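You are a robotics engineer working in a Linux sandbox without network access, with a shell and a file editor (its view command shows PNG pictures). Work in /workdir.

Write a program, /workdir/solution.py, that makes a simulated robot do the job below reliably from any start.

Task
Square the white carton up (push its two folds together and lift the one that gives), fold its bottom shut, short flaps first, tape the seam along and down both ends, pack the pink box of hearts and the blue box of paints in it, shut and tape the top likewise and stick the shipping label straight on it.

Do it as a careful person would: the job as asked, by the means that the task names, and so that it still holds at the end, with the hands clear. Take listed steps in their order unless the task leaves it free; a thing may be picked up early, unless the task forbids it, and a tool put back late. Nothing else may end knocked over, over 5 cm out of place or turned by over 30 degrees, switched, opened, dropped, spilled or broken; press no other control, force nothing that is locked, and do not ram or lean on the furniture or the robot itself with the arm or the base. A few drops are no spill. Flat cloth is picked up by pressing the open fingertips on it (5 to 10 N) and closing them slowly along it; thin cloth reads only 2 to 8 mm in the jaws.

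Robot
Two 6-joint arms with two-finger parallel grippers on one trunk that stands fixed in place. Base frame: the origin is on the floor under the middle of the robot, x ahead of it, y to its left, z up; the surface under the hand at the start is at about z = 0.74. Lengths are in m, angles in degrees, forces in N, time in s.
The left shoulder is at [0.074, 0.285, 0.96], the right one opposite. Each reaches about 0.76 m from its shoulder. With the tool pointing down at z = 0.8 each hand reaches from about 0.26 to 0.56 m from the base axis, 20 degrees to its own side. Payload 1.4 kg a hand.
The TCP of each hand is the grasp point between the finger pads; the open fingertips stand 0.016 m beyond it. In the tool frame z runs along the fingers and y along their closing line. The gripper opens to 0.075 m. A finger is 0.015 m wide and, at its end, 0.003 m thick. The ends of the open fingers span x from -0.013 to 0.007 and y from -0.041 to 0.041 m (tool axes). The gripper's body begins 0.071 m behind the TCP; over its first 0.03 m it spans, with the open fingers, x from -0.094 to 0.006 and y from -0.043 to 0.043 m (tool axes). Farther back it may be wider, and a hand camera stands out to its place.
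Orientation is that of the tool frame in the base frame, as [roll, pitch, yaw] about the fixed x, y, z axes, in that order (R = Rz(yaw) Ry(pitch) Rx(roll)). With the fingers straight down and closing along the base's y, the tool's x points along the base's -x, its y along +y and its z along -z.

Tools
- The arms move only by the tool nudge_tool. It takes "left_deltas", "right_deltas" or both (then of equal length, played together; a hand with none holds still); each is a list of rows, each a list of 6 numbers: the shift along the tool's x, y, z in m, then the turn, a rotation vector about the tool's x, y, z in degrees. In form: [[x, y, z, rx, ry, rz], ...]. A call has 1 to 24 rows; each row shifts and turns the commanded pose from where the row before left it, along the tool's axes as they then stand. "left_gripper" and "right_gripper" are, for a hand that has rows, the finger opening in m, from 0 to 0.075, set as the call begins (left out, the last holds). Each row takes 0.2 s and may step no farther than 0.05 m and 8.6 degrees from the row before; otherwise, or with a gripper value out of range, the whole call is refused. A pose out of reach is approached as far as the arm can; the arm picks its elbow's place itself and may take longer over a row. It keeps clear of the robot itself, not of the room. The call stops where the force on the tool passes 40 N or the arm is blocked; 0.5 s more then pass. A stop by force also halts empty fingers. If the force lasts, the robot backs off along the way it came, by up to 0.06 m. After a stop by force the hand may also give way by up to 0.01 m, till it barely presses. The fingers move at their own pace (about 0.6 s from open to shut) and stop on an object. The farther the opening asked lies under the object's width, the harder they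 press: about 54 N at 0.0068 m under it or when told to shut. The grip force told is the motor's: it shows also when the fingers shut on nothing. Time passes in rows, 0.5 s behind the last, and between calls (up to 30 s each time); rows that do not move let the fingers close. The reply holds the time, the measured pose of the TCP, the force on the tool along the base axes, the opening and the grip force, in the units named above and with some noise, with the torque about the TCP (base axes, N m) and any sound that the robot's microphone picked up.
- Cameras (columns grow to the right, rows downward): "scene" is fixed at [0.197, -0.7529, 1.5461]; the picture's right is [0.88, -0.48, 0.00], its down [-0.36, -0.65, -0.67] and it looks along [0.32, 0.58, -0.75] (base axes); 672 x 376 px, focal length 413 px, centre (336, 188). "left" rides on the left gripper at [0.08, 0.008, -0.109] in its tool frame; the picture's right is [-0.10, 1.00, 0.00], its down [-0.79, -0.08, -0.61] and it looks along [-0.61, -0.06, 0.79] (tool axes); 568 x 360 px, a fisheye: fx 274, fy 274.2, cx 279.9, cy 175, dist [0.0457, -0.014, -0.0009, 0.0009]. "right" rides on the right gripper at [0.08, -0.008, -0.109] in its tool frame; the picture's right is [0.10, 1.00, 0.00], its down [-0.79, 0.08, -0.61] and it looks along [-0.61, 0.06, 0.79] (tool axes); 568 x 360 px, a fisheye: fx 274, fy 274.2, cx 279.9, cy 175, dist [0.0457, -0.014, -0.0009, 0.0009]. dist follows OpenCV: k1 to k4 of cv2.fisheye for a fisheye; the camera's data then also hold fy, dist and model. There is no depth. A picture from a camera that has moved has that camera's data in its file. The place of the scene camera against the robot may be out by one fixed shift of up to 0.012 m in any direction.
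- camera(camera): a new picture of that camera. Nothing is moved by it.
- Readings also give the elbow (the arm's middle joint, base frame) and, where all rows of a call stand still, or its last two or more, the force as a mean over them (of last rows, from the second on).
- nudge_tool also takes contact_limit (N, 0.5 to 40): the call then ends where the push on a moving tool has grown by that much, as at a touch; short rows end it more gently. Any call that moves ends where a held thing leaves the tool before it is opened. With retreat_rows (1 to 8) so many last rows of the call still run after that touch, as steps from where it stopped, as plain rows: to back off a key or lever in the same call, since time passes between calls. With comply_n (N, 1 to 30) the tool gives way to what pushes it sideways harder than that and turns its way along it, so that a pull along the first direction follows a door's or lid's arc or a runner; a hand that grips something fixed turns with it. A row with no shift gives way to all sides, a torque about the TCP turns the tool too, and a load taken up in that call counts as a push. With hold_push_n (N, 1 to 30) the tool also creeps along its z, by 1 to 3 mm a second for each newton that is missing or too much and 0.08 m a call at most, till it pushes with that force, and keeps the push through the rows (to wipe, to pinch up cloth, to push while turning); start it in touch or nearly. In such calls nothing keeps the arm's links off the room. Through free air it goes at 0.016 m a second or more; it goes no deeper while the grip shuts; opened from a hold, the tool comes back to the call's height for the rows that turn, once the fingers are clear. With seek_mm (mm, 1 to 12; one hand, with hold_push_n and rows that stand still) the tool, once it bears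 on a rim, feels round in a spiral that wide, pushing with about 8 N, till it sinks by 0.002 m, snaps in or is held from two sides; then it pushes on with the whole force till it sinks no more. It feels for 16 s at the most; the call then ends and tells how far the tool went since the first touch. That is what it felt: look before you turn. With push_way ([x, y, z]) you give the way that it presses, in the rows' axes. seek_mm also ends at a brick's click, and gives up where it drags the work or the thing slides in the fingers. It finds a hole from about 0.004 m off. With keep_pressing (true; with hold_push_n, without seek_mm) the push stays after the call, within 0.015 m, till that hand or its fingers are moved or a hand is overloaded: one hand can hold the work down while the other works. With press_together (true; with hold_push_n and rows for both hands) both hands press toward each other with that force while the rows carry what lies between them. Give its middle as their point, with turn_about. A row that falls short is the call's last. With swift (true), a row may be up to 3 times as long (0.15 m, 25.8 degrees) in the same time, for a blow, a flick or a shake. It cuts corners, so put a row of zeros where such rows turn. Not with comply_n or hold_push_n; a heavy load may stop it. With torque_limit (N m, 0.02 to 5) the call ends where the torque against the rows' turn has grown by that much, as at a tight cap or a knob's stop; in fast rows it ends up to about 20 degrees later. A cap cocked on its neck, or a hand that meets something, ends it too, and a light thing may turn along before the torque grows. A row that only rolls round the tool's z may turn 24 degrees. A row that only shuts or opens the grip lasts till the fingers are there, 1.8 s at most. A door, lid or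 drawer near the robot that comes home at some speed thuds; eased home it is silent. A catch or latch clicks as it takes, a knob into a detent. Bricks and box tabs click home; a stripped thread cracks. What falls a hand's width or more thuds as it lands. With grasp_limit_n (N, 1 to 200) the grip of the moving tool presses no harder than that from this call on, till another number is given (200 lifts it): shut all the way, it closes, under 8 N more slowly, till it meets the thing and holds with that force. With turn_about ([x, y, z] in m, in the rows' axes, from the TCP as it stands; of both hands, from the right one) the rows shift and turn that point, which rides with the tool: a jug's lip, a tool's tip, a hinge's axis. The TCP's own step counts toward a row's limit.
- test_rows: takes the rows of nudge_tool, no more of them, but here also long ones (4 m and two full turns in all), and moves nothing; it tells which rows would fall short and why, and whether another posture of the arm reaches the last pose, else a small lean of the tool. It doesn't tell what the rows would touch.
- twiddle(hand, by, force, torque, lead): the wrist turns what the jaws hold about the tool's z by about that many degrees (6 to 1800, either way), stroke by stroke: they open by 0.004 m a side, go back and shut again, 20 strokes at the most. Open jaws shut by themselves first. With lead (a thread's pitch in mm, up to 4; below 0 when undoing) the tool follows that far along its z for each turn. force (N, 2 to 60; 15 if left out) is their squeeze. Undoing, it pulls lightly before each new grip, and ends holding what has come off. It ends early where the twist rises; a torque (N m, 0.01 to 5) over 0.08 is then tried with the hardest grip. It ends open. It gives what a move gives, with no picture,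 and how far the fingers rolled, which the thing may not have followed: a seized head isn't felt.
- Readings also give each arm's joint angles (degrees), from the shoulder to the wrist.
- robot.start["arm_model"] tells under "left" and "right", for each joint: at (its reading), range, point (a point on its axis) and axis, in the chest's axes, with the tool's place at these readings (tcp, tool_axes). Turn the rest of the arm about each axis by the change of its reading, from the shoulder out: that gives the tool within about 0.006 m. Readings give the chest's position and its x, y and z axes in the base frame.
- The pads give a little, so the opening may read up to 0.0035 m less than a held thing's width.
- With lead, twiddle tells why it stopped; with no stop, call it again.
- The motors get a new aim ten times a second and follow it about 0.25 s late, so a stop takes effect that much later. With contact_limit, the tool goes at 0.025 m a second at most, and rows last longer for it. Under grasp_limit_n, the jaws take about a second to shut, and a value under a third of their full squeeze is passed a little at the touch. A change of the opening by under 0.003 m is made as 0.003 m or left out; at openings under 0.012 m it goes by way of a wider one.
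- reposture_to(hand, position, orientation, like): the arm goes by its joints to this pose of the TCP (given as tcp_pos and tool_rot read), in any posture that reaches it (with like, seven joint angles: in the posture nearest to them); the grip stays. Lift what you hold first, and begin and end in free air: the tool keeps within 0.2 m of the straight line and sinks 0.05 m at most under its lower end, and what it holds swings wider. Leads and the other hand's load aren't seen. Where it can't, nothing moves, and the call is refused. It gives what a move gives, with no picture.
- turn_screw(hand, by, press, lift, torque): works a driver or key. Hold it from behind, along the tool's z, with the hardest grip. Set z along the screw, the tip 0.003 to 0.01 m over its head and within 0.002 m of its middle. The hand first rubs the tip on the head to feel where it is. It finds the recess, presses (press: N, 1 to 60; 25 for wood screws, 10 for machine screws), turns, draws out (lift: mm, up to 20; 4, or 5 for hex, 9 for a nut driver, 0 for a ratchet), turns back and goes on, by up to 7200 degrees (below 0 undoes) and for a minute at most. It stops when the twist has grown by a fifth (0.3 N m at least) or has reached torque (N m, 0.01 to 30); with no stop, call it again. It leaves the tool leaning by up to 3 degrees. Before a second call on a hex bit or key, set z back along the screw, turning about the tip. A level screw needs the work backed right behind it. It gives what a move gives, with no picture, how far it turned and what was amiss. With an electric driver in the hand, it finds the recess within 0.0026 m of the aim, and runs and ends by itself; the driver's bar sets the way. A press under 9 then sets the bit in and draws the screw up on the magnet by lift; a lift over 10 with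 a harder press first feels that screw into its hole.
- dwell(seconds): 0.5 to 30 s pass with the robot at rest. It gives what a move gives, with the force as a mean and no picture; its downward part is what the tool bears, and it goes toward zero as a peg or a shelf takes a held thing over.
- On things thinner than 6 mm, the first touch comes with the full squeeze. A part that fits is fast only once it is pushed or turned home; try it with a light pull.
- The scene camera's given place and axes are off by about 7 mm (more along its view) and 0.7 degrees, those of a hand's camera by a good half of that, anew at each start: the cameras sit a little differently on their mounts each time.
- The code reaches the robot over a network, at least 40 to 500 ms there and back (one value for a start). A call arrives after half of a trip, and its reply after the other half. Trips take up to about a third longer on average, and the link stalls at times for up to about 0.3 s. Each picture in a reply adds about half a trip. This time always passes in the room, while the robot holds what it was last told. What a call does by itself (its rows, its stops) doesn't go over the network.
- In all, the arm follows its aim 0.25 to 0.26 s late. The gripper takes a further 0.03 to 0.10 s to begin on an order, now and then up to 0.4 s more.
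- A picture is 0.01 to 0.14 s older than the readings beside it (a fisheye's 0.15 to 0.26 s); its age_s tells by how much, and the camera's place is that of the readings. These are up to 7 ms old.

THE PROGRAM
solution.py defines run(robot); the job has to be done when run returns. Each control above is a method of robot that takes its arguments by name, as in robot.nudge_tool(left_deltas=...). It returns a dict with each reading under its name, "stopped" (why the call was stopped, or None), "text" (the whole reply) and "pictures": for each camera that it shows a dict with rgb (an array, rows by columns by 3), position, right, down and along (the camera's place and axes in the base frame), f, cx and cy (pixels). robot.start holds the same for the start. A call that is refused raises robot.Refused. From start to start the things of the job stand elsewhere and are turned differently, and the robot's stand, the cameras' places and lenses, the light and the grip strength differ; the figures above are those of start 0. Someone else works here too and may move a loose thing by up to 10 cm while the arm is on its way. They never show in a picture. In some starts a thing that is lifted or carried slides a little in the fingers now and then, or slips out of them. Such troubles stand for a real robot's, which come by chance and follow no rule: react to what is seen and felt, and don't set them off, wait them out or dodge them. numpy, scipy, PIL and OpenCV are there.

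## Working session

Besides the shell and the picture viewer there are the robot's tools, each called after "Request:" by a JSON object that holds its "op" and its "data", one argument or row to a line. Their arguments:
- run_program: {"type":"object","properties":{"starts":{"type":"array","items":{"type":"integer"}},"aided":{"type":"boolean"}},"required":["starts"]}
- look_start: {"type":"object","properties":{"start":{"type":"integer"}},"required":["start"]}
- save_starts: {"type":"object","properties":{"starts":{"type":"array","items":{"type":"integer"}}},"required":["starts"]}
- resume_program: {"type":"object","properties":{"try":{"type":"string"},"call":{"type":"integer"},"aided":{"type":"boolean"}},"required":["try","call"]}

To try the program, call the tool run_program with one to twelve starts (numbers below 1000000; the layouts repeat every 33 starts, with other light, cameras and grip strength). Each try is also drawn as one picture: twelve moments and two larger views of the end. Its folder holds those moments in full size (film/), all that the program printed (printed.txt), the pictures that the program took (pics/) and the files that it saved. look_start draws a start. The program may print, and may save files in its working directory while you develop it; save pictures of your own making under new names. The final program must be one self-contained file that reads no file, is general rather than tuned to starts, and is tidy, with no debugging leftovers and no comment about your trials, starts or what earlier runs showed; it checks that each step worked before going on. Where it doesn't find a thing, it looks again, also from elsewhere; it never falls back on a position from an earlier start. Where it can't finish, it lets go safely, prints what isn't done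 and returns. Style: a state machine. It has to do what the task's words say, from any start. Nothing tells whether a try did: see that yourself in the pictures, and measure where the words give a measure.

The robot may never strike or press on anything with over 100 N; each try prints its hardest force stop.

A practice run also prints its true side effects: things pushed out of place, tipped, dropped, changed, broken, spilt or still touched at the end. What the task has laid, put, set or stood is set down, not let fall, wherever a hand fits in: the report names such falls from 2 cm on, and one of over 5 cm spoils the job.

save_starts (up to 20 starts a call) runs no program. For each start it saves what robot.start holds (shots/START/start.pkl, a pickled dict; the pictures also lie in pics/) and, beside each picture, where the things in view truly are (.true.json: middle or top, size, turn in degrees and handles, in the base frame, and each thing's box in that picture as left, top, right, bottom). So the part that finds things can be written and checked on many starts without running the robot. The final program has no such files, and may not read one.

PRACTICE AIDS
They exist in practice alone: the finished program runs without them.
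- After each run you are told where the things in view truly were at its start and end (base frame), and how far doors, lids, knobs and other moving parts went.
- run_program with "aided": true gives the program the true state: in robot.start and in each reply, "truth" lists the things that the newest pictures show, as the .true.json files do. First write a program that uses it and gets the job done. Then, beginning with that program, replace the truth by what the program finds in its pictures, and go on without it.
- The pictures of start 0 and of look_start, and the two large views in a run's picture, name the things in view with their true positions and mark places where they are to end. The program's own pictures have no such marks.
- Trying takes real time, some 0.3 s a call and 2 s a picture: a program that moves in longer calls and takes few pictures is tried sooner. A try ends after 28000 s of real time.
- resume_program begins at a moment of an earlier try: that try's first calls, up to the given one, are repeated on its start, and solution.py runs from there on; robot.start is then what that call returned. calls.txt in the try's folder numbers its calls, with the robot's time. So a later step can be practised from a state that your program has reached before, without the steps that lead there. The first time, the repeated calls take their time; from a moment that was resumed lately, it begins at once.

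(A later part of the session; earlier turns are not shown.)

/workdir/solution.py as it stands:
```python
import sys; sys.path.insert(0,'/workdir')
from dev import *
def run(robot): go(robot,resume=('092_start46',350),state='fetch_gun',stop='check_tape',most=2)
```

```bash
cd /workdir && cat src/b_arms.py
```

```text
# ---------------------------------------------------------------- arms

STIFFNESS = np.radians([80, 80, 80, 10, 10, 10])  # N m a degree
FLEX = vec(0.04, 0.04, 0.04, 0.6, 0.6, 0.6)  # degrees a N m that the motors' readings miss
FRICTION = vec(0.3, 0.7, 1.0, 0.9, 0.55, 0.58)  # degrees
TRIM_LIMIT = vec(3, 4.5, 4, 14, 12, 12)
MOST_LEAD = 0.078  # a command much farther ahead of the tool counts as a blocked arm
FORCE_STEP = 1.5  # how much a push may grow in a row
HAND_WEIGHT, HAND_CENTRE = 9.5, vec(-0.04, 0, -0.11)
ARM_GUARD = 0.01
ELBOW_ROOM = 0.035
PAPER = vec(0.96, 1, 1)  # the colour of the palest things in a balanced picture
SIGHT = vec(-0.37, 0, 0.93)  # the middle of a hand camera's free view, in the tool frame


class Slipped(Setback):
    """What a hand carried has left it, above a known point."""

    def __init__(self, name, point):
        super().__init__(f'the {name} slipped out of the hand')
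        self.name, self.point = name, point


@dataclass
class Aim:
    """The tool point `at` is to be at p, with the tool turned R, pushing with `force`.

    Along the direction `soft` the place is left to what the tool touches.
    """
    p: np.ndarray
    R: np.ndarray
    at: np.ndarray = field(default_factory=TIP.copy)
    force: np.ndarray = field(default_factory=ZERO.copy)
    soft: np.ndarray = None

    @property
    def tcp(self):
        return self.p - self.R @ self.at

    def by(self, shift):
        return replace(self, p=self.p + shift)

    def back(self, distance):
        return self.by(-distance * self.R[:, 2])

    def pushing(self, force, soft=None):
        return replace(self, force=force, soft=soft)


@dataclass
class Load:
    """What a hand carries, in the tool frame."""
    name: str
    weight: float
    centre: np.ndarray
    spheres: np.ndarray


class Arm:
    """One arm: where it truly is, and which commands bring its soft joints to an aim."""

    def __init__(self, name, start):
        self.name, self.side = name, SIDES[name]
        self.offset, self.trim, self.sense = np.zeros((3, 6))
        self.base = ZERO, np.eye(3)
        self.friction = FRICTION.copy()
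        self.load = self.aim = self.way_back = None
        self.adrift = False
        self.read(start)
        self.command, self.aim = self.reading, self.here()
        picture, (p, R) = start['pictures'][name], self.reading
        self.given_mount = R.T @ (picture['position'] - p), R.T @ camera_axes(picture)
        self.mount = self.given_mount

    def read(self, reply):
        turned = Rotation.from_euler('xyz', reply[self.name + '_tool_rot'], degrees=True)
        self.reading = np.array(reply[self.name + '_tcp_pos']), turned.as_matrix()
        self.gap = reply[self.name + '_finger_gap']
        self.locate()

    def locate(self):
        self.q = self.true_angles(inverse(self.side, *self.reading)[0])
        self.p, self.R = self.pose(self.q)

    def pose(self, q):
        p, R = forward(self.side, q)
        return self.base[0] + p @ self.base[1].T, self.base[1] @ R

    def solve(self, aim):
        return inverse(self.side, (aim.tcp - self.base[0]) @ self.base[1], self.base[1].T @ aim.R)

    def true_angles(self, read):
        q = read + self.offset
        return q - FLEX * (self.hand_torque(q) + self.work_torque(q, self.aim))

    def torque(self, q, at, force):
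        p, R = forward(self.side, q)
        return force @ jacobian(self.side, q, p + R @ at)[:3]

    def hand_torque(self, q):
        return self.torque(q, HAND_CENTRE, HAND_WEIGHT * Z)

    def work_torque(self, q, aim):
        carrying = self.torque(q, self.load.centre, self.load.weight * Z) if self.load else 0
        return carrying + (self.torque(q, aim.at, aim.force) if aim else 0)

    def point(self, at=TIP):
        return self.p + self.R @ at

    def faces(self, point):
        return unit((point - self.point(self.mount[0])) @ self.R) @ SIGHT > cos(48)

    def leaning(self, p, lean, bearing=0):
        """Fingers down at p, their closing line across a bearing, leant away from the shoulder for reach."""
        return turn(np.cross(unit((p - shoulder(self.side)) * LEVEL), Z), lean) @ tool(bearing, 0)

    def eased(self, aim):
        """The aim leant away from the shoulder just as far as the arm's reach needs."""
        axis = np.cross(unit((aim.p - shoulder(self.side)) * LEVEL), Z)
        aims = [replace(aim, R=turn(axis, lean) @ aim.R) for lean in range(0, 45, 2)]
        return next((each for each in aims if self.margin(each) > 6), aims[-1])

    def here(self, at=TIP):
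        return Aim(self.point(at), self.R, at)

    def posture(self, q):
        return Aim(*self.pose(q), ZERO)

    def angles(self, aim):
        """The posture for an aim. Where the joints' range ends, the place is kept rather than the turn."""
        low, high = LOWER + self.offset + vec(2, 2, 17, 2, 2, 2), UPPER + self.offset - 2
        q = self.solve(aim)[0]
        if ((low < q) & (q < high)).all():
            return q
        q, weights = np.clip(q, low, high), vec(20, 20, 20, 1, 1, 1)
        for _ in range(5):
            p, R = self.pose(q)
            missing = np.r_[aim.p - p - R @ aim.at, np.radians(R @ turn_between(R, aim.R))]
            slopes = np.vstack([weights[:, None] * jacobian(self.side, q, p + R @ aim.at), 0.1 * np.eye(6)])
            q = q + np.degrees(lsq_linear(slopes, np.r_[weights * missing, np.zeros(6)],
                                          np.radians([low - q, high - q]), method='bvls').x)
        return q

    def margin(self, *aims):
        """How many degrees the joints stay inside their range at these aims."""
        least = []
        for aim in aims:
            q, margin = self.solve(aim)
            least.append(min(margin + 4, (q - self.offset - LOWER).min(), (UPPER + self.offset - q).min()))
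        return min(least)

    def hand(self, gap=None):
        hand = hand_spheres(self.gap if gap is None else gap)
        return np.vstack([hand, self.load.spheres]) if self.load else hand

    def spheres(self, q=None, gap=None):
        return placed(arm_spheres(self.side, self.q if q is None else q, self.hand(gap)), *self.base)

    def as_read(self, q=None, gap=None):
        """The arm's spheres where the robot itself takes them to be, as it keeps the arms apart."""
        return arm_spheres(self.side, (self.q if q is None else q) - self.offset, self.hand(gap))

    def yielded(self, aim, lead=0.0):
        if aim.soft is None:
            return aim
        ahead = (self.point(aim.at) - aim.p) @ aim.soft + lead * np.sign(aim.force @ aim.soft)
        return aim.by(aim.soft * np.clip(ahead, -0.02, 0.02))

    def between(self, a, b, share, by_joints):
        if by_joints:
            p, R = self.pose(self.angles(a) * (1 - share) + self.angles(b) * share)
            p = p + R @ b.at
        else:
            p, R = (a.tcp + a.R @ b.at) * (1 - share) + b.p * share, a.R @ turn(turn_between(a.R, b.R), share)
        return Aim(p, R, b.at, a.force * (1 - share) + b.force * share)

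    def motor_angles(self, q, aim, allowance=0.0):
        """The command under which the arm bears its load and an aim's push at the true angles q."""
        work = self.work_torque(q, aim)
        lead = work / STIFFNESS + allowance
        lead *= MOST_LEAD / max(norm(forward(self.side, q + lead)[0] - forward(self.side, q)[0]), MOST_LEAD)
        q = q - self.offset + FLEX * (work + self.hand_torque(q)) + lead
        return np.clip(q, LOWER + 1 + vec(0, 0, 15, 0, 0, 0), UPPER - 1)

    def commands(self, aims):
        """Joint commands for a way, with an allowance for sag and for friction."""
        resting, self.sense = self.q, np.zeros(6)
        commands = [inverse(self.side, *self.command)[0]]
        for aim in aims:
            q = self.angles(aim)
            if norm(turn_between(self.pose(q)[1], aim.R)) > 16:
                raise Setback(f'the {self.name} hand cannot reach {aim.p.round(2)}')
            moves = np.abs(q - resting) > 0.12
            self.sense, resting = np.where(moves, np.sign(q - resting), self.sense), np.where(moves, q, resting)
            commands.append(self.motor_angles(q, aim, self.trim + self.friction * self.sense))
        return commands


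def stride(a, b, step, angle):
    """How many rows it takes from pose a to pose b."""
    return max(1, int(np.ceil(max(norm(b[0] - a[0]) / step, norm(turn_between(a[1], b[1])) / angle))))


class Rig:
    """Both arms and the cameras."""

    def __init__(self, robot):
        self.robot = robot
        self.arms = {name: Arm(name, robot.start) for name in SIDES}
        self.left, self.right = self.arms.values()
        self.scene_pose, self.gains = None, {}
        self.obstacles = {'table': Block(vec(0.7, 0, TABLE - 0.1), vec(1.2, 3, 0.2))}
        self.heard = ''
        self.random = np.random.default_rng(0)

    def other(self, arm):
        return self.left if arm is self.right else self.right

    def call(self, control, **arguments):
        try:
            reply = getattr(self.robot, control)(**arguments)
        except self.robot.Refused as refusal:
            raise Setback(f'{control} was refused: {refusal}')
        for arm in self.arms.values():
            arm.read(reply)
        self.heard += ''.join(line for line in reply['text'].splitlines() if line.startswith('heard'))
        return reply

    def send(self, poses, jaws, **options):
        """Plays commanded poses as rows; tells why they were stopped, if they were."""
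        for first in range(0, len(next(iter(poses.values()))), 24):
            arguments = {name + '_gripper': float(np.clip(gap, 0, OPEN)) for name, gap in jaws.items()}
            for name, way in poses.items():
                way = [self.arms[name].command] + way[first:first + 24]
                arguments[name + '_deltas'] = [[*map(float, R.T @ (p2 - p)), *map(float, turn_between(R, R2))]
                                               for (p, R), (p2, R2) in zip(way, way[1:])]
            reply = self.call('nudge_tool', **arguments, **options)
            for name, way in poses.items():
                self.arms[name].command = way[first:first + 24][-1]
            if reply['stopped'] or 'hand out of reach' in reply['text']:
                for arm in map(self.arms.get, SIDES if reply['stopped'] else poses):
                    arm.command, arm.adrift = arm.reading, not reply['stopped']
                return reply['stopped'] or 'a hand fell short of its way'
        return None

    def way_points(self, legs, step, angle, by_joints):
        """Aims at even steps along the legs, equally many for each hand."""
        points = {name: [] for name in legs}
        last = {name: self.arms[name].yielded(self.arms[name].aim) for name in legs}
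        for k in range(max(map(len, legs.values()))):
            goal = {name: self.arms[name].yielded(way[min(k, len(way) - 1)], 0.002) for name, way in legs.items()}
            count = max(max(stride((last[name].tcp, last[name].R), (aim.tcp, aim.R), step, angle),
                            int((norm(aim.force) - norm(last[name].force)) / FORCE_STEP)) for name, aim in goal.items())
            for name, aim in goal.items():
                points[name] += [self.arms[name].between(last[name], aim, (i + 1) / count, by_joints)
                                 for i in range(count)]
            last = goal
        return points

    def poses(self, points, still):
        commands = {name: self.arms[name].commands(aims) for name, aims in points.items()}
        poses = {name: [] for name in points}
        for k in range(len(next(iter(points.values())))):
            count = max(stride(forward(SIDES[name], way[k]), forward(SIDES[name], way[k + 1]), 0.044, 7.8)
                        for name, way in commands.items())
            count = max(count, *(int(np.abs(way[k + 1] - way[k]).max() / 10) + 1 for way in commands.values()))
            for name, way in commands.items():
                poses[name] += zip(*forward(SIDES[name], np.linspace(way[k], way[k + 1], count + 1)[1:]))
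        return {name: way + way[-1:] * still for name, way in poses.items()}

    def move(self, left=None, right=None, times=1, gain=0.7, step=0.03, angle=6, still=2, free=False,
             by_joints=False, jaws=None, retries=2):
        """Takes each hand through its aims, then trims its commands by `gain` of what is missing.

        A free move starts untrimmed. `times` repeats the last aim.
        """
        legs = {name: way if isinstance(way, list) else [way] for name, way in zip(SIDES, (left, right)) if way}
        arms = [self.arms[name] for name in legs]
        for _ in range(times):
            points = self.way_points(legs, step, angle, by_joints)
            before = {arm.name: arm.q for arm in arms}
            for arm in arms:
                arm.trim = arm.trim * (not free)
            poses = self.poses(points, still)
            for arm in arms:
                legs[arm.name] = legs[arm.name][-1:]
                arm.aim = legs[arm.name][0]
            stopped = self.send(poses, jaws or {})
            if stopped:
                return self.after_stop(stopped, retries, gain=gain, step=step, jaws=jaws)
            for arm in arms:
                missing = arm.angles(arm.yielded(arm.aim)) - arm.q
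                if not free:
                    arm.trim = np.clip(arm.trim + gain * missing, -TRIM_LIMIT, TRIM_LIMIT)
                elif still >= 3 and not arm.load:
                    lag = np.clip(missing * arm.sense, -0.6, 0.6) * (np.abs(arm.q - before[arm.name]) > 1.5)
                    arm.friction = np.clip(arm.friction + 0.25 * lag, 0.4 * FRICTION, 1.8 * FRICTION)

    def after_stop(self, reason, retries, **options):
        """A stop drops both hands' commands. Card that springs out of empty jaws, a command that has run too far
        ahead, or the jolt of a touch that was meant, is no reason to end a move."""
        goals, harmless = {name: arm.aim for name, arm in self.arms.items()}, 'held thing' in reason
        for arm in self.arms.values():
            meant, arm.aim = arm.aim.force.any() and 'its limit' in reason, arm.here(arm.aim.at)
            if arm.load and 'held thing' in reason and f'{arm.name} hand' in reason:
                arm.load, lost = None, arm.load
                raise Slipped(lost.name, arm.point(lost.centre))
            if (meant or 'blocked' in reason) and f'{arm.name} hand' in reason:
                arm.trim, retries, harmless = 0.3 * arm.trim, retries - 1, True
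        if retries > 0 and harmless:
            return self.move(**goals, **options, retries=retries - 1)
        for arm in self.arms.values():
            arm.trim = np.zeros(6)
        raise Setback(reason)

    def grip(self, limit=200, **gaps):
        stopped = self.send({name: [self.arms[name].command] for name in gaps}, gaps, grasp_limit_n=limit)
        if stopped:
            self.after_stop(stopped, 0)

    def draw_back(self):
        """Draws both hands back from whatever they may touch; empty jaws let go first."""
        for arm in self.arms.values():
            arm.aim, arm.trim = arm.here(), np.zeros(6)
            if arm.adrift:
                self.anchor(arm)
        self.move(self.left.aim, self.right.aim, free=True, still=4,
                  jaws={name: 0.026 for name, arm in self.arms.items() if not arm.load and arm.gap < 0.024})
        for arm in self.arms.values():
            if not arm.load and self.room(arm.spheres()) < 0:
                self.step_clear(arm, [arm.aim.back(back) for back in (0.03, 0.06)])
        for arm in 3 * list(self.arms.values()):
            if self.clearance(arm, arm.q) < ELBOW_ROOM:
                self.step_clear(arm, [arm.here().back(back).by(vec(*shift, up)) for back, up, *shift in
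                                      product((0, 0.03), (0.01, 0.04), (-0.015, 0, 0.015), (-0.015, 0, 0.015))])

    def step_clear(self, arm, aims):
        """Takes a hand to that one of some near aims which leaves it the most room, as far as it gets."""
        aims = [aim for aim in aims if arm.margin(aim) > 2]
        if aims:
            room = self.clearance(arm, np.array([arm.angles(aim) for aim in aims]))
            with suppress(Setback):
                self.move(**{arm.name: aims[np.argmax(room)]}, free=True)
            if arm.adrift:
                self.anchor(arm)

    def anchor(self, arm):
        """Makes the commanded pose known again after a row fell short."""
        p, R = arm.reading
        self.call('reposture_to', hand=arm.name, position=p.tolist(),
                  orientation=Rotation.from_matrix(R).as_euler('xyz', degrees=True).tolist())
        arm.command, arm.adrift, arm.aim = (p, R), False, arm.here()

    def room(self, spheres, ignore=()):
        """How far an arm's spheres, from the forearm on, are from the robot's body and from the obstacles."""
        lower = spheres[..., 6:, :]
        blocks = ROBOT_BODY + [block for name, block in self.obstacles.items() if name not in ignore]
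        return np.min([(block.distance(lower[..., :3]) - lower[..., 3]).min(-1) for block in blocks], 0)

    def clearance(self, arm, q, ignore=(), other_q=None):
        apart = sphere_gap(arm.as_read(q), self.other(arm).as_read(other_q)) - ARM_GUARD
        return np.minimum(apart, self.room(arm.spheres(q), ignore))

    def route(self, arm, goal, ignore):
        """Postures that lead round the obstacles to the goal, and how far the way cuts into them."""
        def judge(vias):
            ends = np.broadcast_to([arm.q, goal], (len(vias), 2, 6))
            corners = np.concatenate([ends[:, :1], vias, ends[:, 1:]], 1)
            way = np.linspace(corners[:, :-1], corners[:, 1:], 8, endpoint=False, axis=2).reshape(len(vias), -1, 6)
            gaps, tcp = self.clearance(arm, way, ignore), forward(arm.side, way)[0]
            wanted = np.minimum(ELBOW_ROOM, (at_ends + 0.25 * norm(tcp[:, :, None] - end_points)).min(-1) - 0.004)
            lack = np.maximum(wanted - gaps, 0).max(1)
            length = np.abs(np.diff(corners, axis=1)).max(2).sum(1) / 400 + norm(np.diff(tcp, axis=1)).sum(1) / 2
            return lack, 100 * lack + length + bool(arm.load) * tcp[..., 2].mean(1)

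        at_ends = self.clearance(arm, np.array([arm.q, goal]), ignore)
        end_points = forward(arm.side, np.array([arm.q, goal]))[0]
        best, spread = np.linspace(arm.q, goal, 4)[1:3], np.full((2, 6), 22.0)
        lack = judge(best[None])[0][0]
        if lack == 0:
            return [], 0
        for _ in range(16 if arm.load else 8):
            noise = self.random.normal(size=(60, 2, 6)) + self.random.normal(size=(60, 1, 6))
            vias = np.clip(best + 0.7 * spread * noise, LOWER + vec(90, 45, 35, 10, 15, 10), UPPER - 10)
            vias[0] = best
            lacks, costs = judge(vias)
            elite = np.argsort(costs)[:8]
            best, lack, spread = vias[elite[0]], lacks[elite[0]], 0.5 * spread + 0.5 * vias[elite].std(0)
        return [arm.posture(q) for q in best], lack

    def travel(self, left=None, right=None, jaws=None, ignore=()):
        """Takes the hands through free air, round the known things and each other."""
        goals = {name: aim for name, aim in zip(SIDES, (left, right)) if aim}
        options = dict(free=True, by_joints=True, step=0.045, angle=8, still=3)
        for name in goals:
            if self.arms[name].adrift:
                self.anchor(self.arms[name])
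        ends = {name: self.arms[name].angles(aim) for name, aim in goals.items()}
        if len(goals) == 2:
            ways = [np.linspace(arm.q, ends[name], 16) for name, arm in self.arms.items()]
            gaps = np.minimum(self.clearance(self.left, ways[0], ignore, ways[1]),
                              self.clearance(self.right, ways[1], ignore, ways[0]))
            if gaps.min() >= min(ELBOW_ROOM, gaps[0], gaps[-1]) - 0.002:
                return self.move(**goals, jaws=jaws, **options)

        def blocked(name):
            arm = self.arms[name]
            return -sphere_gap(arm.as_read(ends[name]), self.other(arm).as_read())

        for name in sorted(goals, key=blocked):
            arm = self.arms[name]
            vias, lack = self.route(arm, ends[name], ignore)
            if lack > ELBOW_ROOM:
                raise Setback(f'the {name} hand has no free way')
            self.move(**{name: vias + [goals[name]]}, jaws={name: jaws[name]} if name in (jaws or {}) else None,
                      **options)

    def vantage(self, arm, point, views, way=None):
        """A free posture from which a hand's camera sees a point: along a way, or from another side than the views."""
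        q = self.random.uniform(LOWER + vec(75, 50, 30, 12, 20, 12), UPPER - vec(100, 40, 35, 12, 20, 12), (40000, 6))
        p, R = arm.pose(q)
        sight = point - p - R @ arm.mount[0]
        ray = unit(sight)
        cost = (6 * norm(np.einsum('ni,nij->nj', ray, R) - SIGHT) + 8 * np.abs(norm(sight) - 0.34)
                + 2 * (np.abs(ray[:, 2] + 0.72) if way is None else 2 * norm(ray - way)) + np.abs(q - arm.q).max(1) / 200)
        for view in views:
            cost += 0.8 * np.exp(-4 * norm(ray - unit(point - view.position)) ** 2)
        best = np.argsort(cost)[:300]
        room = self.clearance(arm, q[best])
        return arm.posture(q[best[np.argmin(cost[best] + 100 * np.maximum(0.05 - room, 0))]])

    def look(self, camera):
        picture = self.robot.camera(camera=camera)['pictures'][camera]
        view = View(camera, picture, np.vstack([arm.spheres() for arm in self.arms.values()]))
        view.balance(self.gains.get(camera, 1))
        if camera in self.arms:
            arm = self.arms[camera]
            R = view.axes @ arm.given_mount[1].T
            view.read = inverse(arm.side, view.position - R @ arm.given_mount[0], R)[0]
        self.place(view)
        return view

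    def balance(self, views):
        """Learns each camera's colour cast from the palest parts of its pictures, and takes it out."""
        for camera in {view.camera for view in views}:
            own = [view for view in views if view.camera == camera]
            gains = PAPER / np.median([view.palest() for view in own], 0)
            self.gains[camera] = self.gains.get(camera, 1) * gains
            for view in own:
                view.balance(gains)

    def place(self, view):
        """Gives a view its calibrated pose."""
        if view.camera in self.arms:
            arm = self.arms[view.camera]
            view.q = arm.true_angles(view.read)
            p, R = arm.pose(view.q)
            view.position, view.axes = p + R @ arm.mount[0], R @ arm.mount[1]
        elif self.scene_pose:
            view.position, view.axes = self.scene_pose
```

```bash
cd /workdir && cat src/j_closing.py
```

```text
# ---------------------------------------------------------------- folding and taping

class Folding:
    """Folds the upper flaps in. The walls give more easily than the flaps, so a hand always steadies them."""

    def __init__(self, scene):
        self.scene, self.rig = scene, scene.rig
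        self.left, self.right = self.rig.left, self.rig.right

    @staticmethod
    def pad(R, way, gap):
        """The tip of the finger whose pad faces along a way."""
        return TIP - np.sign(way @ R[:, 1]) * gap / 2 * Y

    def push_flap(self, arm, hinge, way, R):
        """Folds a short flap with a finger's pad, while the other hand bears against the push."""
        at, other = self.pad(R, way, 0.06), self.rig.other(arm)
        hold = other.aim

        def both(angle):
            push = 4.5 * min(1, 0.3 + angle / 30) * (cos(angle) * way - sin(angle) * Z)
            return {arm.name: Aim(hinge + 0.05 * (sin(angle) * way + cos(angle) * Z), R, at, push),
                    other.name: hold.pushing(hold.force - 3 * np.clip(min(angle / 15, 1.2 * cos(angle)), 0, 1) * way)}

        self.rig.move(**{arm.name: Aim(hinge - 0.02 * way + 0.052 * Z, R, at)}, jaws={arm.name: 0.06})
        for angles in np.array_split(np.linspace(0, 112, 13), 3):
            self.rig.move(**in_step(*map(both, angles)), gain=0.3)
        end = arm.here(at)
        self.rig.move(**{arm.name: [end.by(0.02 * Z), replace(end, p=at_height(end.p, hinge[2] + 0.06))],
                         other.name: hold}, free=True)

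    @staticmethod
    def end_hinges(carton):
        """The hinges of the short flaps, each with the way the hand is turned there."""
        forward = tool(carton.state[2] + 90, 20)
        return [(carton.at(side * (HALF_LENGTH - CARD / 2), 0, -0.004), R)
                for side, R in ((-1, turn(carton.v, -22) @ forward), (1, forward @ turn(Y, -8)))]

    def hover(self, carton):
        (left_hinge, left_R), (right_hinge, right_R) = self.end_hinges(carton)
        self.rig.travel(Aim(left_hinge + 0.095 * Z - 0.02 * carton.u, left_R, self.pad(left_R, carton.u, 0.06)),
                        Aim(right_hinge + 0.095 * Z, right_R), jaws=dict.fromkeys(SIDES, 0.06))

    def short_flaps(self, carton):
        rig, u = self.rig, carton.u
        (left_hinge, left_R), (right_hinge, right_R) = self.end_hinges(carton)
        pinch = Aim(right_hinge + 0.035 * Z, right_R)
        self.hover(carton)
        rig.move(right=pinch, times=2)
        rig.grip(right=0)
        rig.move(right=pinch.pushing(-3 * Z), gain=0)
        self.push_flap(self.left, left_hinge, u, left_R)
        stop = Aim(left_hinge - 0.004 * u - 0.015 * Z, left_R)
        rig.move(left=[stop.by(0.065 * Z - 0.036 * u), stop.by(-0.021 * u)], jaws={'left': 0}, free=True)
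        rig.move(left=stop)
        rig.move(right=pinch.by(0.01 * Z), gain=0, jaws={'right': 0.06}, still=4)
        self.push_flap(self.right, right_hinge, -u, right_R)
        rig.move([stop.by(0.005 * Z - 0.026 * u), stop.by(0.075 * Z - 0.046 * u)], pinch.by(0.055 * Z + 0.04 * u),
                 free=True)

    @staticmethod
    def straddle(carton, name, roll, gap, inset=0.014, up=0.0, press=0.0):
        """Jaws round the end of a long flap, the inner finger on the short flap. Rolling them folds the long one."""
        side, tilt = SIDES[name], 68
        roll = max(roll, 15) if name == 'right' else roll
        level = tool(azimuth(side * carton.u) + 0.15 * roll * (name == 'left'), tilt)
        at = vec(0.007, -np.sign(side * carton.v @ level[:, 1]) * gap / 2, 0.016 - 0.035 / sin(tilt))
        return Aim(carton.at(-side * LENGTH / 2, side * (0.071 - inset), up - 0.002 + 0.008 * sin(roll)),
                   level @ turn(Z, roll), at, -press * Z, Z if press > 3 else None)

    def long_flaps(self, carton):
        """Folds both long flaps so far that they hold the short ones down when they have sprung back.

        That twists the carton on the table a little; gives how it is to be expected.
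        """
        rig = self.rig

        def both(*arguments, **options):
            return [self.straddle(carton, name, *arguments, **options) for name in SIDES]

        above = both(0, 0.05, 0.025, 0.045)
        rig.travel(*(aim.back(0.02).by(0.055 * Z) for aim in above), jaws=dict.fromkeys(SIDES, 0.05))
        rig.move(*(aim.back(0.02).by(0.045 * Z) for aim in above))
        rig.move(*above)
        rig.move(*both(0, 0.05, 0.025, press=3), gain=0.3)
        rig.move(*both(0, 0.05, 0.025, press=7), gain=0.5)
        rig.move(*both(0, 0.022, press=7), jaws=dict.fromkeys(SIDES, 0.022), gain=0.5)
        for roll, gap, inset in ((20, 0.022, 0.014), (40, 0.028, 0.017), (58, 0.032, 0.018), (74, 0.032, 0.021),
                                 (86, 0.026, 0.029)):
            rig.move(*both(roll, gap, inset, press=8), gain=0.4, jaws=dict.fromkeys(SIDES, gap))
        for arm in rig.arms.values():
            arm.trim = np.zeros(6)
        rig.move(*both(60, 0.046, 0.03, 0.008), jaws=dict.fromkeys(SIDES, 0.046), gain=0.3)
        rig.move(*([aim.back(0.055), aim.back(0.06).by(0.05 * Z)] for aim in both(52, 0.046, 0.028, 0.008)), free=True)
        return replace(carton, state=np.r_[carton.state[:4] + vec(0, 0, 5, 0), HALF_IN])

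    @staticmethod
    def behind_flap(carton, name, angle, out=0.0):
        """Shut fingertips on the outside of a long flap that stands at an angle."""
        side = SIDES[name]
        way = side * carton.v
        outward = sin(angle) * Z - cos(angle) * way
        hinge = carton.at(-side * 0.03 * (max(angle, 40) - 30) / 60, -side * WIDTH / 2)
        return Aim(hinge + 0.052 * (sin(angle) * way + cos(angle) * Z) + (0.005 + out) * outward,
                   tool(azimuth(side * carton.u), 52), force=-(out == 0) * min(angle / 12, 6) * outward)

    def press_long_flaps(self, carton):
        """Each hand pushes a long flap right down, against the push of the other, so that both stay nearly shut."""
        rig, start = self.rig, min(carton.flaps[2:].min(), 40)

        def both(angle, out=0.0):
            return {name: self.behind_flap(carton, name, angle, out) for name in SIDES}

        rig.travel(**{name: aim.by(0.035 * Z) for name, aim in both(start, 0.016).items()}, jaws=dict.fromkeys(SIDES, 0))
        rig.move(**both(start, 0.012))
        for angles in np.array_split(np.linspace(start, 92, 12), 4):
            rig.move(**in_step(*map(both, angles)), gain=0.3, step=0.015)
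        rig.move(**in_step(both(70, 0.006), both(45, 0.012), both(45, 0.05)), free=True)

    def clasp(self, carton):
        """The left fingertips straddle both long flaps and press them shut."""
        rig = self.rig

        def hold(up, press=0.0):
            across = carton.slot.mean() * min(up / 0.06, 1)
            return Aim(carton.at(-0.024, across, up), tool(carton.state[2], 45), force=-press * Z)

        rig.travel(right=rest('right').by(-0.1 * Y))
        rig.travel(left=hold(0.095), jaws={'left': OPEN})
        rig.move(left=hold(0.07), times=2)
        rig.move(left=hold(0.03, 3), gain=0.2)
        for up, press, gap in ((0.02, 6, 0.06), (0.008, 9, 0.044)):
            rig.move(left=hold(up, press), jaws={'left': gap}, gain=0)
        rig.move(left=hold(0.005).pushing(-14 * Z, Z), gain=0, times=2)
        if self.left.point()[2] > carton.rim[2] + 0.02:
            raise Setback('the long flaps do not go down')

    def unclasp(self):
        self.rig.move(left=self.left.here().by(0.09 * Z), jaws={'left': OPEN}, free=True)


ROLLER_RADIUS, TAPE_DOWN = 0.013, 0.054
ROLLER_AT_WALL = HALF_LENGTH + ROLLER_RADIUS
LEAST_TAPE = vec(0.034, 0.18, 0.034)


class Taping:
    """Runs the gun's roller up the right wall, along the seam and down the left wall of the shut carton.

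    The arms cross at the left wall. A choice says how: the slant of the grip, the gun's last pitch,
    and the place (along, across) and turn (bearing, tilt, roll) of the left fingertips that hold the carton down.
    """

    def __init__(self, scene, choice):
        self.rig, self.carton = scene.rig, scene.carton
        self.left, self.right = self.rig.left, self.rig.right
        self.slant, self.pitch = choice[:2]
        self.hold = Aim(self.carton.at(*choice[2:4], 0.003), tool(self.carton.state[2] + choice[4], *choice[5:]))
        self.grip = gun_grasp(ZERO, self.slant, True).R

    @classmethod
    def planned(cls, scene):
        choice, _ = refine(lambda trial: -cls(scene, trial).leeway(), vec(0, 82, 0.02, -0.03, 30, 26, -60),
                           vec(-12, 76, -0.02, -0.045, -10, 10, -90), vec(18, 85, 0.05, 0.01, 80, 31, 0), scene.rig.random)
        return cls(scene, choice)

    def leeway(self):
        """How well the joints keep in their range and the arms clear of all else; 1 is enough."""
        left, right, wall = self.left, self.right, ROLLER_AT_WALL
        alone = [self.roller(*pose) for pose in ((wall + 0.02, -0.06, -15), (0.06, 0.015, -12), (-0.06, 0.015, 40),
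                                                 (-0.14, -0.05, 26))]
        crossed = [self.roller(-0.1, 0.012, self.pitch, (-1, -6)), self.roller(-wall - 0.004, -0.016, self.pitch),
                   self.roller(0.008 - wall, -TAPE_DOWN, self.pitch, (5, -1.5))]
        rights, lefts = ([arm.angles(aim) for aim in aims] for arm, aims in ((right, crossed), (left, [self.hold])))
        rights += [right.motor_angles(q, aim) + right.offset for q, aim in zip(rights, crossed)]
        lefts += [left.motor_angles(lefts[0], self.hold.pushing(-13 * Z)) + left.offset]
        taper = right.as_read(np.array(rights), 0.022)
        gun = np.array([placed(GRIPS['gun'].load.spheres, aim.tcp, aim.R @ self.grip.T) for aim in crossed])
        terms = vec(right.margin(*alone, *crossed) / 4, left.margin(self.hold) / 4,
                    (sphere_gap(left.as_read(np.array(lefts), 0)[:, None], taper).min() + 0.004) / 0.012,
                    sphere_gap(left.spheres(lefts[0], 0), gun).min() / 0.012,
                    (self.rig.room(taper, ['carton', 'gun']).min() + 0.022) / 0.012,
                    (self.rig.room(gun, ['carton', 'gun']).min() + 0.005) / 0.008)
        return -np.log(np.exp(-2 * terms).sum()) / 2

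    def roller(self, along, up, pitch, push=(0, 0), soft=None):
        """The roller's middle by the carton's rim. The gun points down, pitched toward the right."""
        u = self.carton.u
        gun = frame(-self.carton.v, sin(pitch) * u - cos(pitch) * Z)
        return Aim(self.carton.at(along, 0, up), gun @ self.grip, GUN_ROLLER @ self.grip, push[0] * u + push[1] * Z, soft)

    def roll(self, *arguments, gain=0.5, **options):
        """Moves the roller slowly; tells where it has got to, along the seam and above the rim."""
        self.rig.move(right=self.roller(*arguments, **options), gain=gain, step=0.008, angle=4)
        return np.array([self.carton.u, Z]) @ (self.right.point(self.right.aim.at) - self.carton.rim)

    def up_right_wall(self):
        """The roller is already rising as it meets the wall, since rolling back would cut the tape."""
        u, wall = self.carton.u, ROLLER_AT_WALL
        self.rig.travel(right=self.roller(wall + 0.055, -0.04, -15))
        for out, below in ((0.025, 0.014), (0.02, 0.012), (0.012, 0.006)):
            self.roll(wall + out, -TAPE_DOWN - below, -15)
        self.roll(wall, -TAPE_DOWN + 0.004, -15, (-5, 0), gain=0.2)
        for up in (-0.032, -0.014):
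            along, _ = self.roll(wall, up, -15, (-5, 0), u, gain=0.3)
        self.roll(along, -0.008, -15, (-1.5, 0), gain=0.3)
        if not any(self.roll(along, 0.018, -15, (0, 1), gain=0.7)[1] > 0.014 for _ in range(4)):
            raise Setback('the roller does not get over the rim')
        self.roll(along - 0.02, 0.018, -15, (-1, 0))
        self.roll(along - 0.025, 0.015, -15, (0, -10), gain=0.3)
        self.roll(0.06, 0.015, -12, (-1.5, -10), Z)

    def along_seam(self):
        here = self.left.here()
        self.rig.move(left=[here.by(0.02 * Z), here.by(0.04 * Z - 0.15 * self.carton.u)], free=True)
        self.rig.travel(left=aside('left'), jaws={'left': 0})
        for along, pitch in ((0.03, -5), (-0.005, 5), (-0.035, 20), (-0.06, 40), (-0.078, 60), (-0.086, self.pitch)):
            self.roll(along, 0.015, pitch, (-1.5, -10 if pitch < 50 else -7), Z)

    def down_left_wall(self):
        rig, hold, pitch, wall, u = self.rig, self.hold, self.pitch, ROLLER_AT_WALL, self.carton.u
        rig.travel(left=hold.by(0.03 * Z))
        rig.move(left=hold.by(0.012 * Z))
        rig.move(left=hold.pushing(-5 * Z), gain=0)
        rig.move(left=self.left.here().pushing(-2 * u - 13 * Z), gain=0)
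        top = (self.right.point(self.right.aim.at) - self.carton.rim)[2]
        for goal in np.arange(-0.094, -0.14, -0.006):
            along, up = self.roll(goal, top, pitch, (-1, -5), gain=0)
            if up < top - 0.005:
                break
        if not any(self.roll(min(along, -wall), -0.016, pitch, (0, -0.5), gain=0.4)[1] < -0.009 for _ in range(4)):
            raise Setback('the roller does not get over the rim')
        for goal, push in ((-0.022, 3), (-0.028, 5), (-0.04, 5), (-0.05, 5), (-TAPE_DOWN, 5)):
            along, up = self.roll(-wall, goal, pitch, (push, -1.5), u, gain=0.3)
            if up > goal + 0.02:
                raise Setback('the roller does not get down the wall')
        self.roll(along, up, pitch, (0, -1), gain=0)
        rig.move(left=hold.by(0.03 * Z), free=True)
        rig.travel(left=aside('left'))
        return along

    def cut(self, along):
        """Pitches the blade against the tape, then takes the gun away."""
        self.rig.heard = ''
        self.rig.move(right=[self.roller(along - 0.004, -TAPE_DOWN, pitch) for pitch in (60, 45, 30)], free=True)
        for out, up in ((0.02, -0.05), (0.02, 0.06), (0.05, 0.11)):
            if up < 0.1 or 'snap' not in self.rig.heard:
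                self.rig.move(right=self.roller(along - out, up, 26), free=True)
        if 'snap' not in self.rig.heard:
            raise Setback('the tape is not cut')

    def lay(self):
        self.up_right_wall()
        self.along_seam()
        self.cut(self.down_left_wall())
```

```bash
cd /workdir && cat dev.py sm lg ed.py t26.py t36.py
```

```text
"dev harness: logs, pickles the job at each state, resumes"
import prog,pickle,sys,os,traceback
from prog import *
np.set_printoptions(precision=3,suppress=True,linewidth=200)
S=dict(n=0,truth={},job=None,fresh={},t=0)
def log(*a):
    with open('log.txt','a') as f: print(*a,file=f)
def brief(T):
    o=[]
    for n,t in T.items():
        if 'now' in t and n.startswith('white'):
            w=n.split()
            if len(w)>4 and abs(t['now'])<1.5: continue
            if len(w)==4 and w[2]!='back': continue
            o.append(w[2][0].upper()+(w[3][0] if len(w)>4 else 'W')+'=%.0f'%t['now'])
    s=' '.join(sorted(o,key=lambda a:(a[1],a[0])))
    if 'white carton' in T: t=T['white carton'];s+=" |%d %d %d"%tuple(round(x*1e3) for x in t['centre'])+f" y{t['yaw']:.0f} t{t['tilt']}"
    if 'label' in S.get('state','') and 'shipping label' in T: t=T['shipping label'];s=s[s.find('|'):]+" L%d %d %d"%tuple(round(x*1e3) for x in t['centre'])+f" y{t['yaw']:.0f} t{t['tilt']} z{t['foot_top_z']}"
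    return s
def push(a):
    "force at the aim point, from the joints' deflection"
    rd=inverse(a.side,*a.reading)[0];tau=STIFFNESS*(inverse(a.side,*a.command)[0]-rd-a.friction*a.sense)-a.work_torque(a.q,None)
    Jp=jacobian(a.side,a.q,a.point(a.aim.at))[:3];w=1/np.array([0.4,1.0,1.2,0.15,0.1,0.1])
    return np.linalg.lstsq(Jp.T*w[:,None],tau*w,rcond=None)[0]
def where():
    fr=[f for f in traceback.extract_stack() if f.filename.endswith(('prog.py','solution.py')) and f.name not in('call','send','move','travel','grip','look','work','enter','run','after_stop','<lambda>','<listcomp>')]
    return '/'.join(f.name for f in fr[-2:])+':%d'%fr[-1].lineno if fr else ''
class Robot:
    def __init__(s,r): s.r=r;s.start=r.start;s.Refused=r.Refused;s.see(r.start)
    def see(s,reply):
        if 'truth' in reply:
            S['fresh']={t['name']:t for t in reply['truth']};S['truth'].update(S['fresh'])
    def __getattr__(s,name):
        def f(**k):
            try: reply=getattr(s.r,name)(**k)
            except s.r.Refused as e: log('REFUSED',e);raise
            S['n']+=1;s.see(reply);S['t']=reply.get('time_s',S['t']);S['hands']=[h for h in SIDES if h+'_deltas' in k]
            if name=='camera': log(f"#{S['n']} pic {k['camera']} {where()}")
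            return reply
        return f
_call=Rig.call;_send=Rig.send
def call(rig,control,**k):
    reply=_call(rig,control,**k);S['reply']=reply
    S.setdefault('odd',[]).extend(l[:150] for l in reply['text'].split('\n') if not l.startswith(('left_','right_','time_s','chest','left joints','right joints','stops so')))
    return reply
def send(rig,poses,jaws,**k):
    r=_send(rig,poses,jaws,**k);o=[]
    for h in poses:
        a=rig.arms[h];A=a.aim;c=poses[h][-1];d=norm(c[0]-a.reading[0])
        lag=f" L{d*1e3:.0f}/{np.abs(inverse(a.side,*c)[0]-inverse(a.side,*a.reading)[0]).max():.0f}" if d>0.04 else ''
        o.append(f"{h[0]} e{((a.point(A.at)-A.p)*1000).round().astype(int).tolist()} {norm(turn_between(A.R,a.R)):.0f}d F{push(a).round().astype(int).tolist()} R{norm(np.array(S['reply'][h+'_contact_force'])):.0f} g{a.gap*1e3:.0f}{lag}".replace(', ',' '))
    for h in poses:
        a=rig.arms[h];k={'gun':'red tape gun','pink box':'pink box of hearts','blue box':'blue box of paints'}.get(a.load and a.load.name)
        if k in S['fresh']:
            t=S['fresh'][k];f=lambda p:((np.array(p)-a.p)@a.R*1e3).round().astype(int).tolist()
            o.append(('H%s'%f(t['centre'])+('%s'%f(t['handles'][0]) if t.get('handles') else '')).replace(', ',' '))
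    odd=S.pop('odd',[])
    A=list(rig.arms.values());cm=[arm_spheres(a.side,inverse(a.side,*(poses[a.name][-1] if a.name in poses else a.command))[0],hand_spheres(a.gap)) for a in A];ms=[arm_spheres(a.side,inverse(a.side,*a.reading)[0],hand_spheres(a.gap)) for a in A]
    G=[sphere_gap(a,b)*1e3 for a,b in((ms[0],ms[1]),(ms[0],cm[1]),(cm[0],ms[1]),(cm[0],cm[1]))]
    if min(G)<35: o.append('G%.0f/%.0f/%.0f/%.0f'%tuple(G))
    log(f"#{S['n']} {S['t']:.0f}s {where()}",' '.join(o),brief(S['fresh']),*(['>>',odd] if odd else []))
    for k,cams in S.get('snap',{}).items():
        if k in where() and 'look' not in where() and not any(f.name=='travel' for f in traceback.extract_stack()):
            for cam in cams: rig.look(cam)
    return r
Rig.call=call;Rig.send=send
_look=Rig.look
def look(rig,camera):
    v=_look(rig,camera);v.n=S['n'];v.truth=dict(S['fresh'])
    c=copy(v);c.rgb=cv2.imencode('.png',v.rgb)[1];c.free=cv2.imencode('.png',v.free)[1]
    with open('views.pkl','ab') as f: pickle.dump(c,f)
    return v
Rig.look=look
def views(run):
    out=[]
    with open(f'/workdir/runs/{run}/views.pkl','rb') as f:
        while True:
            try: v=pickle.load(f)
            except EOFError: return out
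            v.rgb=cv2.imdecode(v.rgb,-1);v.free=cv2.imdecode(v.free,-1);out.append(v)
def save(job,state):
    r=job.rig.robot;job.rig.robot=None
    pickle.dump((job,state,S['truth']),open(f"job_{S['n']}.pkl",'wb'));job.rig.robot=r
def load(run,n=None):
    import glob
    if n is None: n=max(int(f.split('_')[-1][:-4]) for f in glob.glob(f'/workdir/runs/{run}/job_*.pkl'))
    return pickle.load(open(f'/workdir/runs/{run}/job_{n}.pkl','rb'))
class Halt(BaseException): pass
def halt(): raise Halt
def go(robot,resume=None,stop=None,state=None,then=None,cls=None,most=9,snap={}):
    S['snap']=snap
    cls=cls or Job;r=Robot(robot)
    if resume:
        job,st,T=load(*resume);job.__class__=cls;job.rig.robot=r;S['n']=resume[1];S['truth']={**T,**S['truth']};state=state or st
    else: job=cls(r)
    pass
    S['job']=job;_enter=cls.enter
    def enter(self,st):
        S['state']=st;save(self,st);msg=f"== #{S['n']} {S['t']:.0f}s {st}";log(msg)
        if st==stop: raise Halt
        try: return _enter(self,st)
        except TROUBLES as e: log('!! SETBACK',type(e).__name__,e,[(f.name,f.lineno) for f in traceback.extract_tb(e.__traceback__)[2:]]);S['bad']=S.get('bad',0)+1;(S['bad']>most) and (save(self,None),halt());raise
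    cls.enter=enter
    try: job.work(state or 'survey');save(job,None)
    except Halt: pass
    except Exception: log(traceback.format_exc());print(traceback.format_exc()[-120:]);save(job,None);return
    if then: then(job);save(job,None)
_fit=prog.fit
def fit(shape,guess,spread,views,colour,*a,**k):
    f=_fit(shape,guess,spread,views,colour,*a,**k)
    if S['job']: log(f"   fit {colour} {''.join(v.camera[0] for v in views)[:6]} s{f.support:.2f}",(f.state*np.r_[1e3,1e3,np.ones(len(f.state)-2)]).round(0).astype(int).tolist(),'+-',(f.doubt*np.r_[1e3,1e3,np.ones(len(f.state)-2)]).round(1).tolist()[:4])
    return f
prog.fit=fit

_planned=Taping.planned.__func__
def planned(cls,scene):
    t=_planned(cls,scene);log(f"   leeway {t.leeway():.2f} slant {t.slant:.0f} pitch {t.pitch:.0f} hold",(t.hold.p-scene.carton.rim).round(3),t.hold.R[:,2].round(2));return t
Taping.planned=classmethod(planned)
def upgrade(job):
    job.rig.__dict__.setdefault('gains',{})
    for c in (job.boxes,job.gun): c.arm.__dict__.setdefault('way_back',getattr(c,'taken',None))
_load=load
def load(*a):
    r=_load(*a);upgrade(r[0]);return r
#!/bin/bash
# summary of runs with this number
for d in runs/$1_*; do echo "## $d"; grep -E "^==|SETBACK|Traceback|Error" $d/log.txt | sed 's/^== #\([0-9]*\) [0-9]*s /\1:/' | awk '/SETBACK|Error/{printf "\n%s\n", substr($0,1,260); next} !/close_carton|clear_work/{printf "%s ", $0} END{print ""}'; done
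#!/bin/bash
# log of the last run (or run $3), from call $1 to call $2
d=${3:-$(ls runs | tail -1)}; awk -v a=${1:-0} -v b=${2:-99999} '/^Traceback/{exit} {if($1 ~ /^#/) n=substr($1,2)+0; if($1=="==") n=substr($2,2)+0; if(n>=a && n<=b && $2!="pic") print}' runs/$d/log.txt | sed 's/^\(#[0-9]*\) [0-9]*s [a-z_<>]*\//\1 /; s/, /,/g' | cut -c1-${W:-175}
def sub(f,a,b,n=1):
    f='/workdir/src/'+[x for x in __import__('os').listdir('/workdir/src') if x.startswith(f)][0];s=open(f).read();assert s.count(a)>=1,(f,a);open(f,'w').write(s.replace(a,b) if n==0 else s.replace(a,b,n))
def put(f,name,text):
    "replaces the function or method of that name"
    import re
    f='/workdir/src/'+[x for x in __import__('os').listdir('/workdir/src') if x.startswith(f)][0];L=open(f).read().split('\n')
    i=[k for k,l in enumerate(L) if re.match(r'\s*(def|class) '+name+r'[(:]',l)];assert len(i)==1,(name,i);i=i[0];ind=len(L[i])-len(L[i].lstrip());j=i+1
    while j<len(L) and (not L[j].strip() or len(L[j])-len(L[j].lstrip())>ind): j+=1
    while not L[j-1].strip(): j-=1
    new=text.strip('\n').split('\n') if text else []
    if not new:
        while j<len(L) and not L[j].strip(): j+=1
    open(f,'w').write('\n'.join(L[:i]+new+L[j:]))
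from dev import *
import time,sys
def test(run,a,b,k,draw=False):
    V=[v for v in views(run) if a<v.n<=b];t=[v.truth['red tape gun'] for v in V if 'red tape gun' in v.truth][-1];g=vec(*t['centre'])
    V=[v for v in V if v.shows(g[None])[0]];c=load(run)[0].scene.carton
    def err(s):
        p,R=gun_pose(s);return s[2:].round(3),'c',((p+R@vec(0.057,0.016,0)-g)*1e3).round(),'h',((p-0.037*R[:,0]-t['handles'][0])*1e3).round()
    for i in range(0,max(len(V)-k,0)+1,3):
        W=V[i:i+k];s,sc=fit_fallen_gun(W,g+vec(0.08,-0.1,0),0.17)
        print(run,''.join(v.camera[0] for v in W),round(sc,2),*err(s),t['yaw'],t['tilt'])
        p,R=gun_pose(s)
        if a>100: W=[v.behind(c.shape(c.state),p) for v in W]
        f=refit_fallen_gun(W,s);print('     refit',round(f.support,2),*err(f.state),(f.doubt[:2]*1e3).round(1))
if __name__=='__main__':
  test('092_start46',335,999,4);test('089_start5',351,999,4);test('089_start1',293,305,4);test('089_start7',0,28,4)
from dev import *
import time,sys
j,s,T=load('092_start46');sc=j.scene;print(s,sc.front,sc.carton.state.round(2),sc.fallen_gun and sc.fallen_gun[0],{k:v.round(2) for k,v in sc.places.items()})
def show(tag):
    t=time.time()
    try: g,h,gr,r,spot=Retrieval(sc).plan();print(tag,g.arm.name,gr.R[:,2].round(2),r.R[:,2].round(2),r.p.round(2),spot,round(g.arm.margin(gr)),round(g.arm.margin(r)),'%.1f %.1f'%(g.grasp_cost('gun',gr),sc.aim_cost(g.arm,[r],0.04,['gun'])),'%.1fs'%(time.time()-t))
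    except Setback as e: print(tag,e,'%.1fs'%(time.time()-t))
show('real')
sc.note_carton(replace(sc.carton,state=np.r_[0.445,-0.07,-88,90,90,90,90,90]))
for st in ([0.45,-0.5,0,87,-21,-90],[0.4,-0.45,0,20,-6,90],[0.4,-0.45,0,200,0,180],[0.4,-0.5,0,90,47,-90],[0.45,-0.1,0.174,90,0,0],[0.45,-0.1,0.174,90,0,180],[0.35,0.15,0,10,-6,90],[0.45,0.2,0,-90,0,0],[0.45,0.2,0,170,0,0],[0.4,0.15,0,60,0,180],[0.6,-0.1,0,90,0,0],[0.6,-0.3,0,0,-21,-90],[0.58,-0.4,0,120,0,180]):
    sc.fallen_gun=gun_pose(vec(*st));show(st)
```

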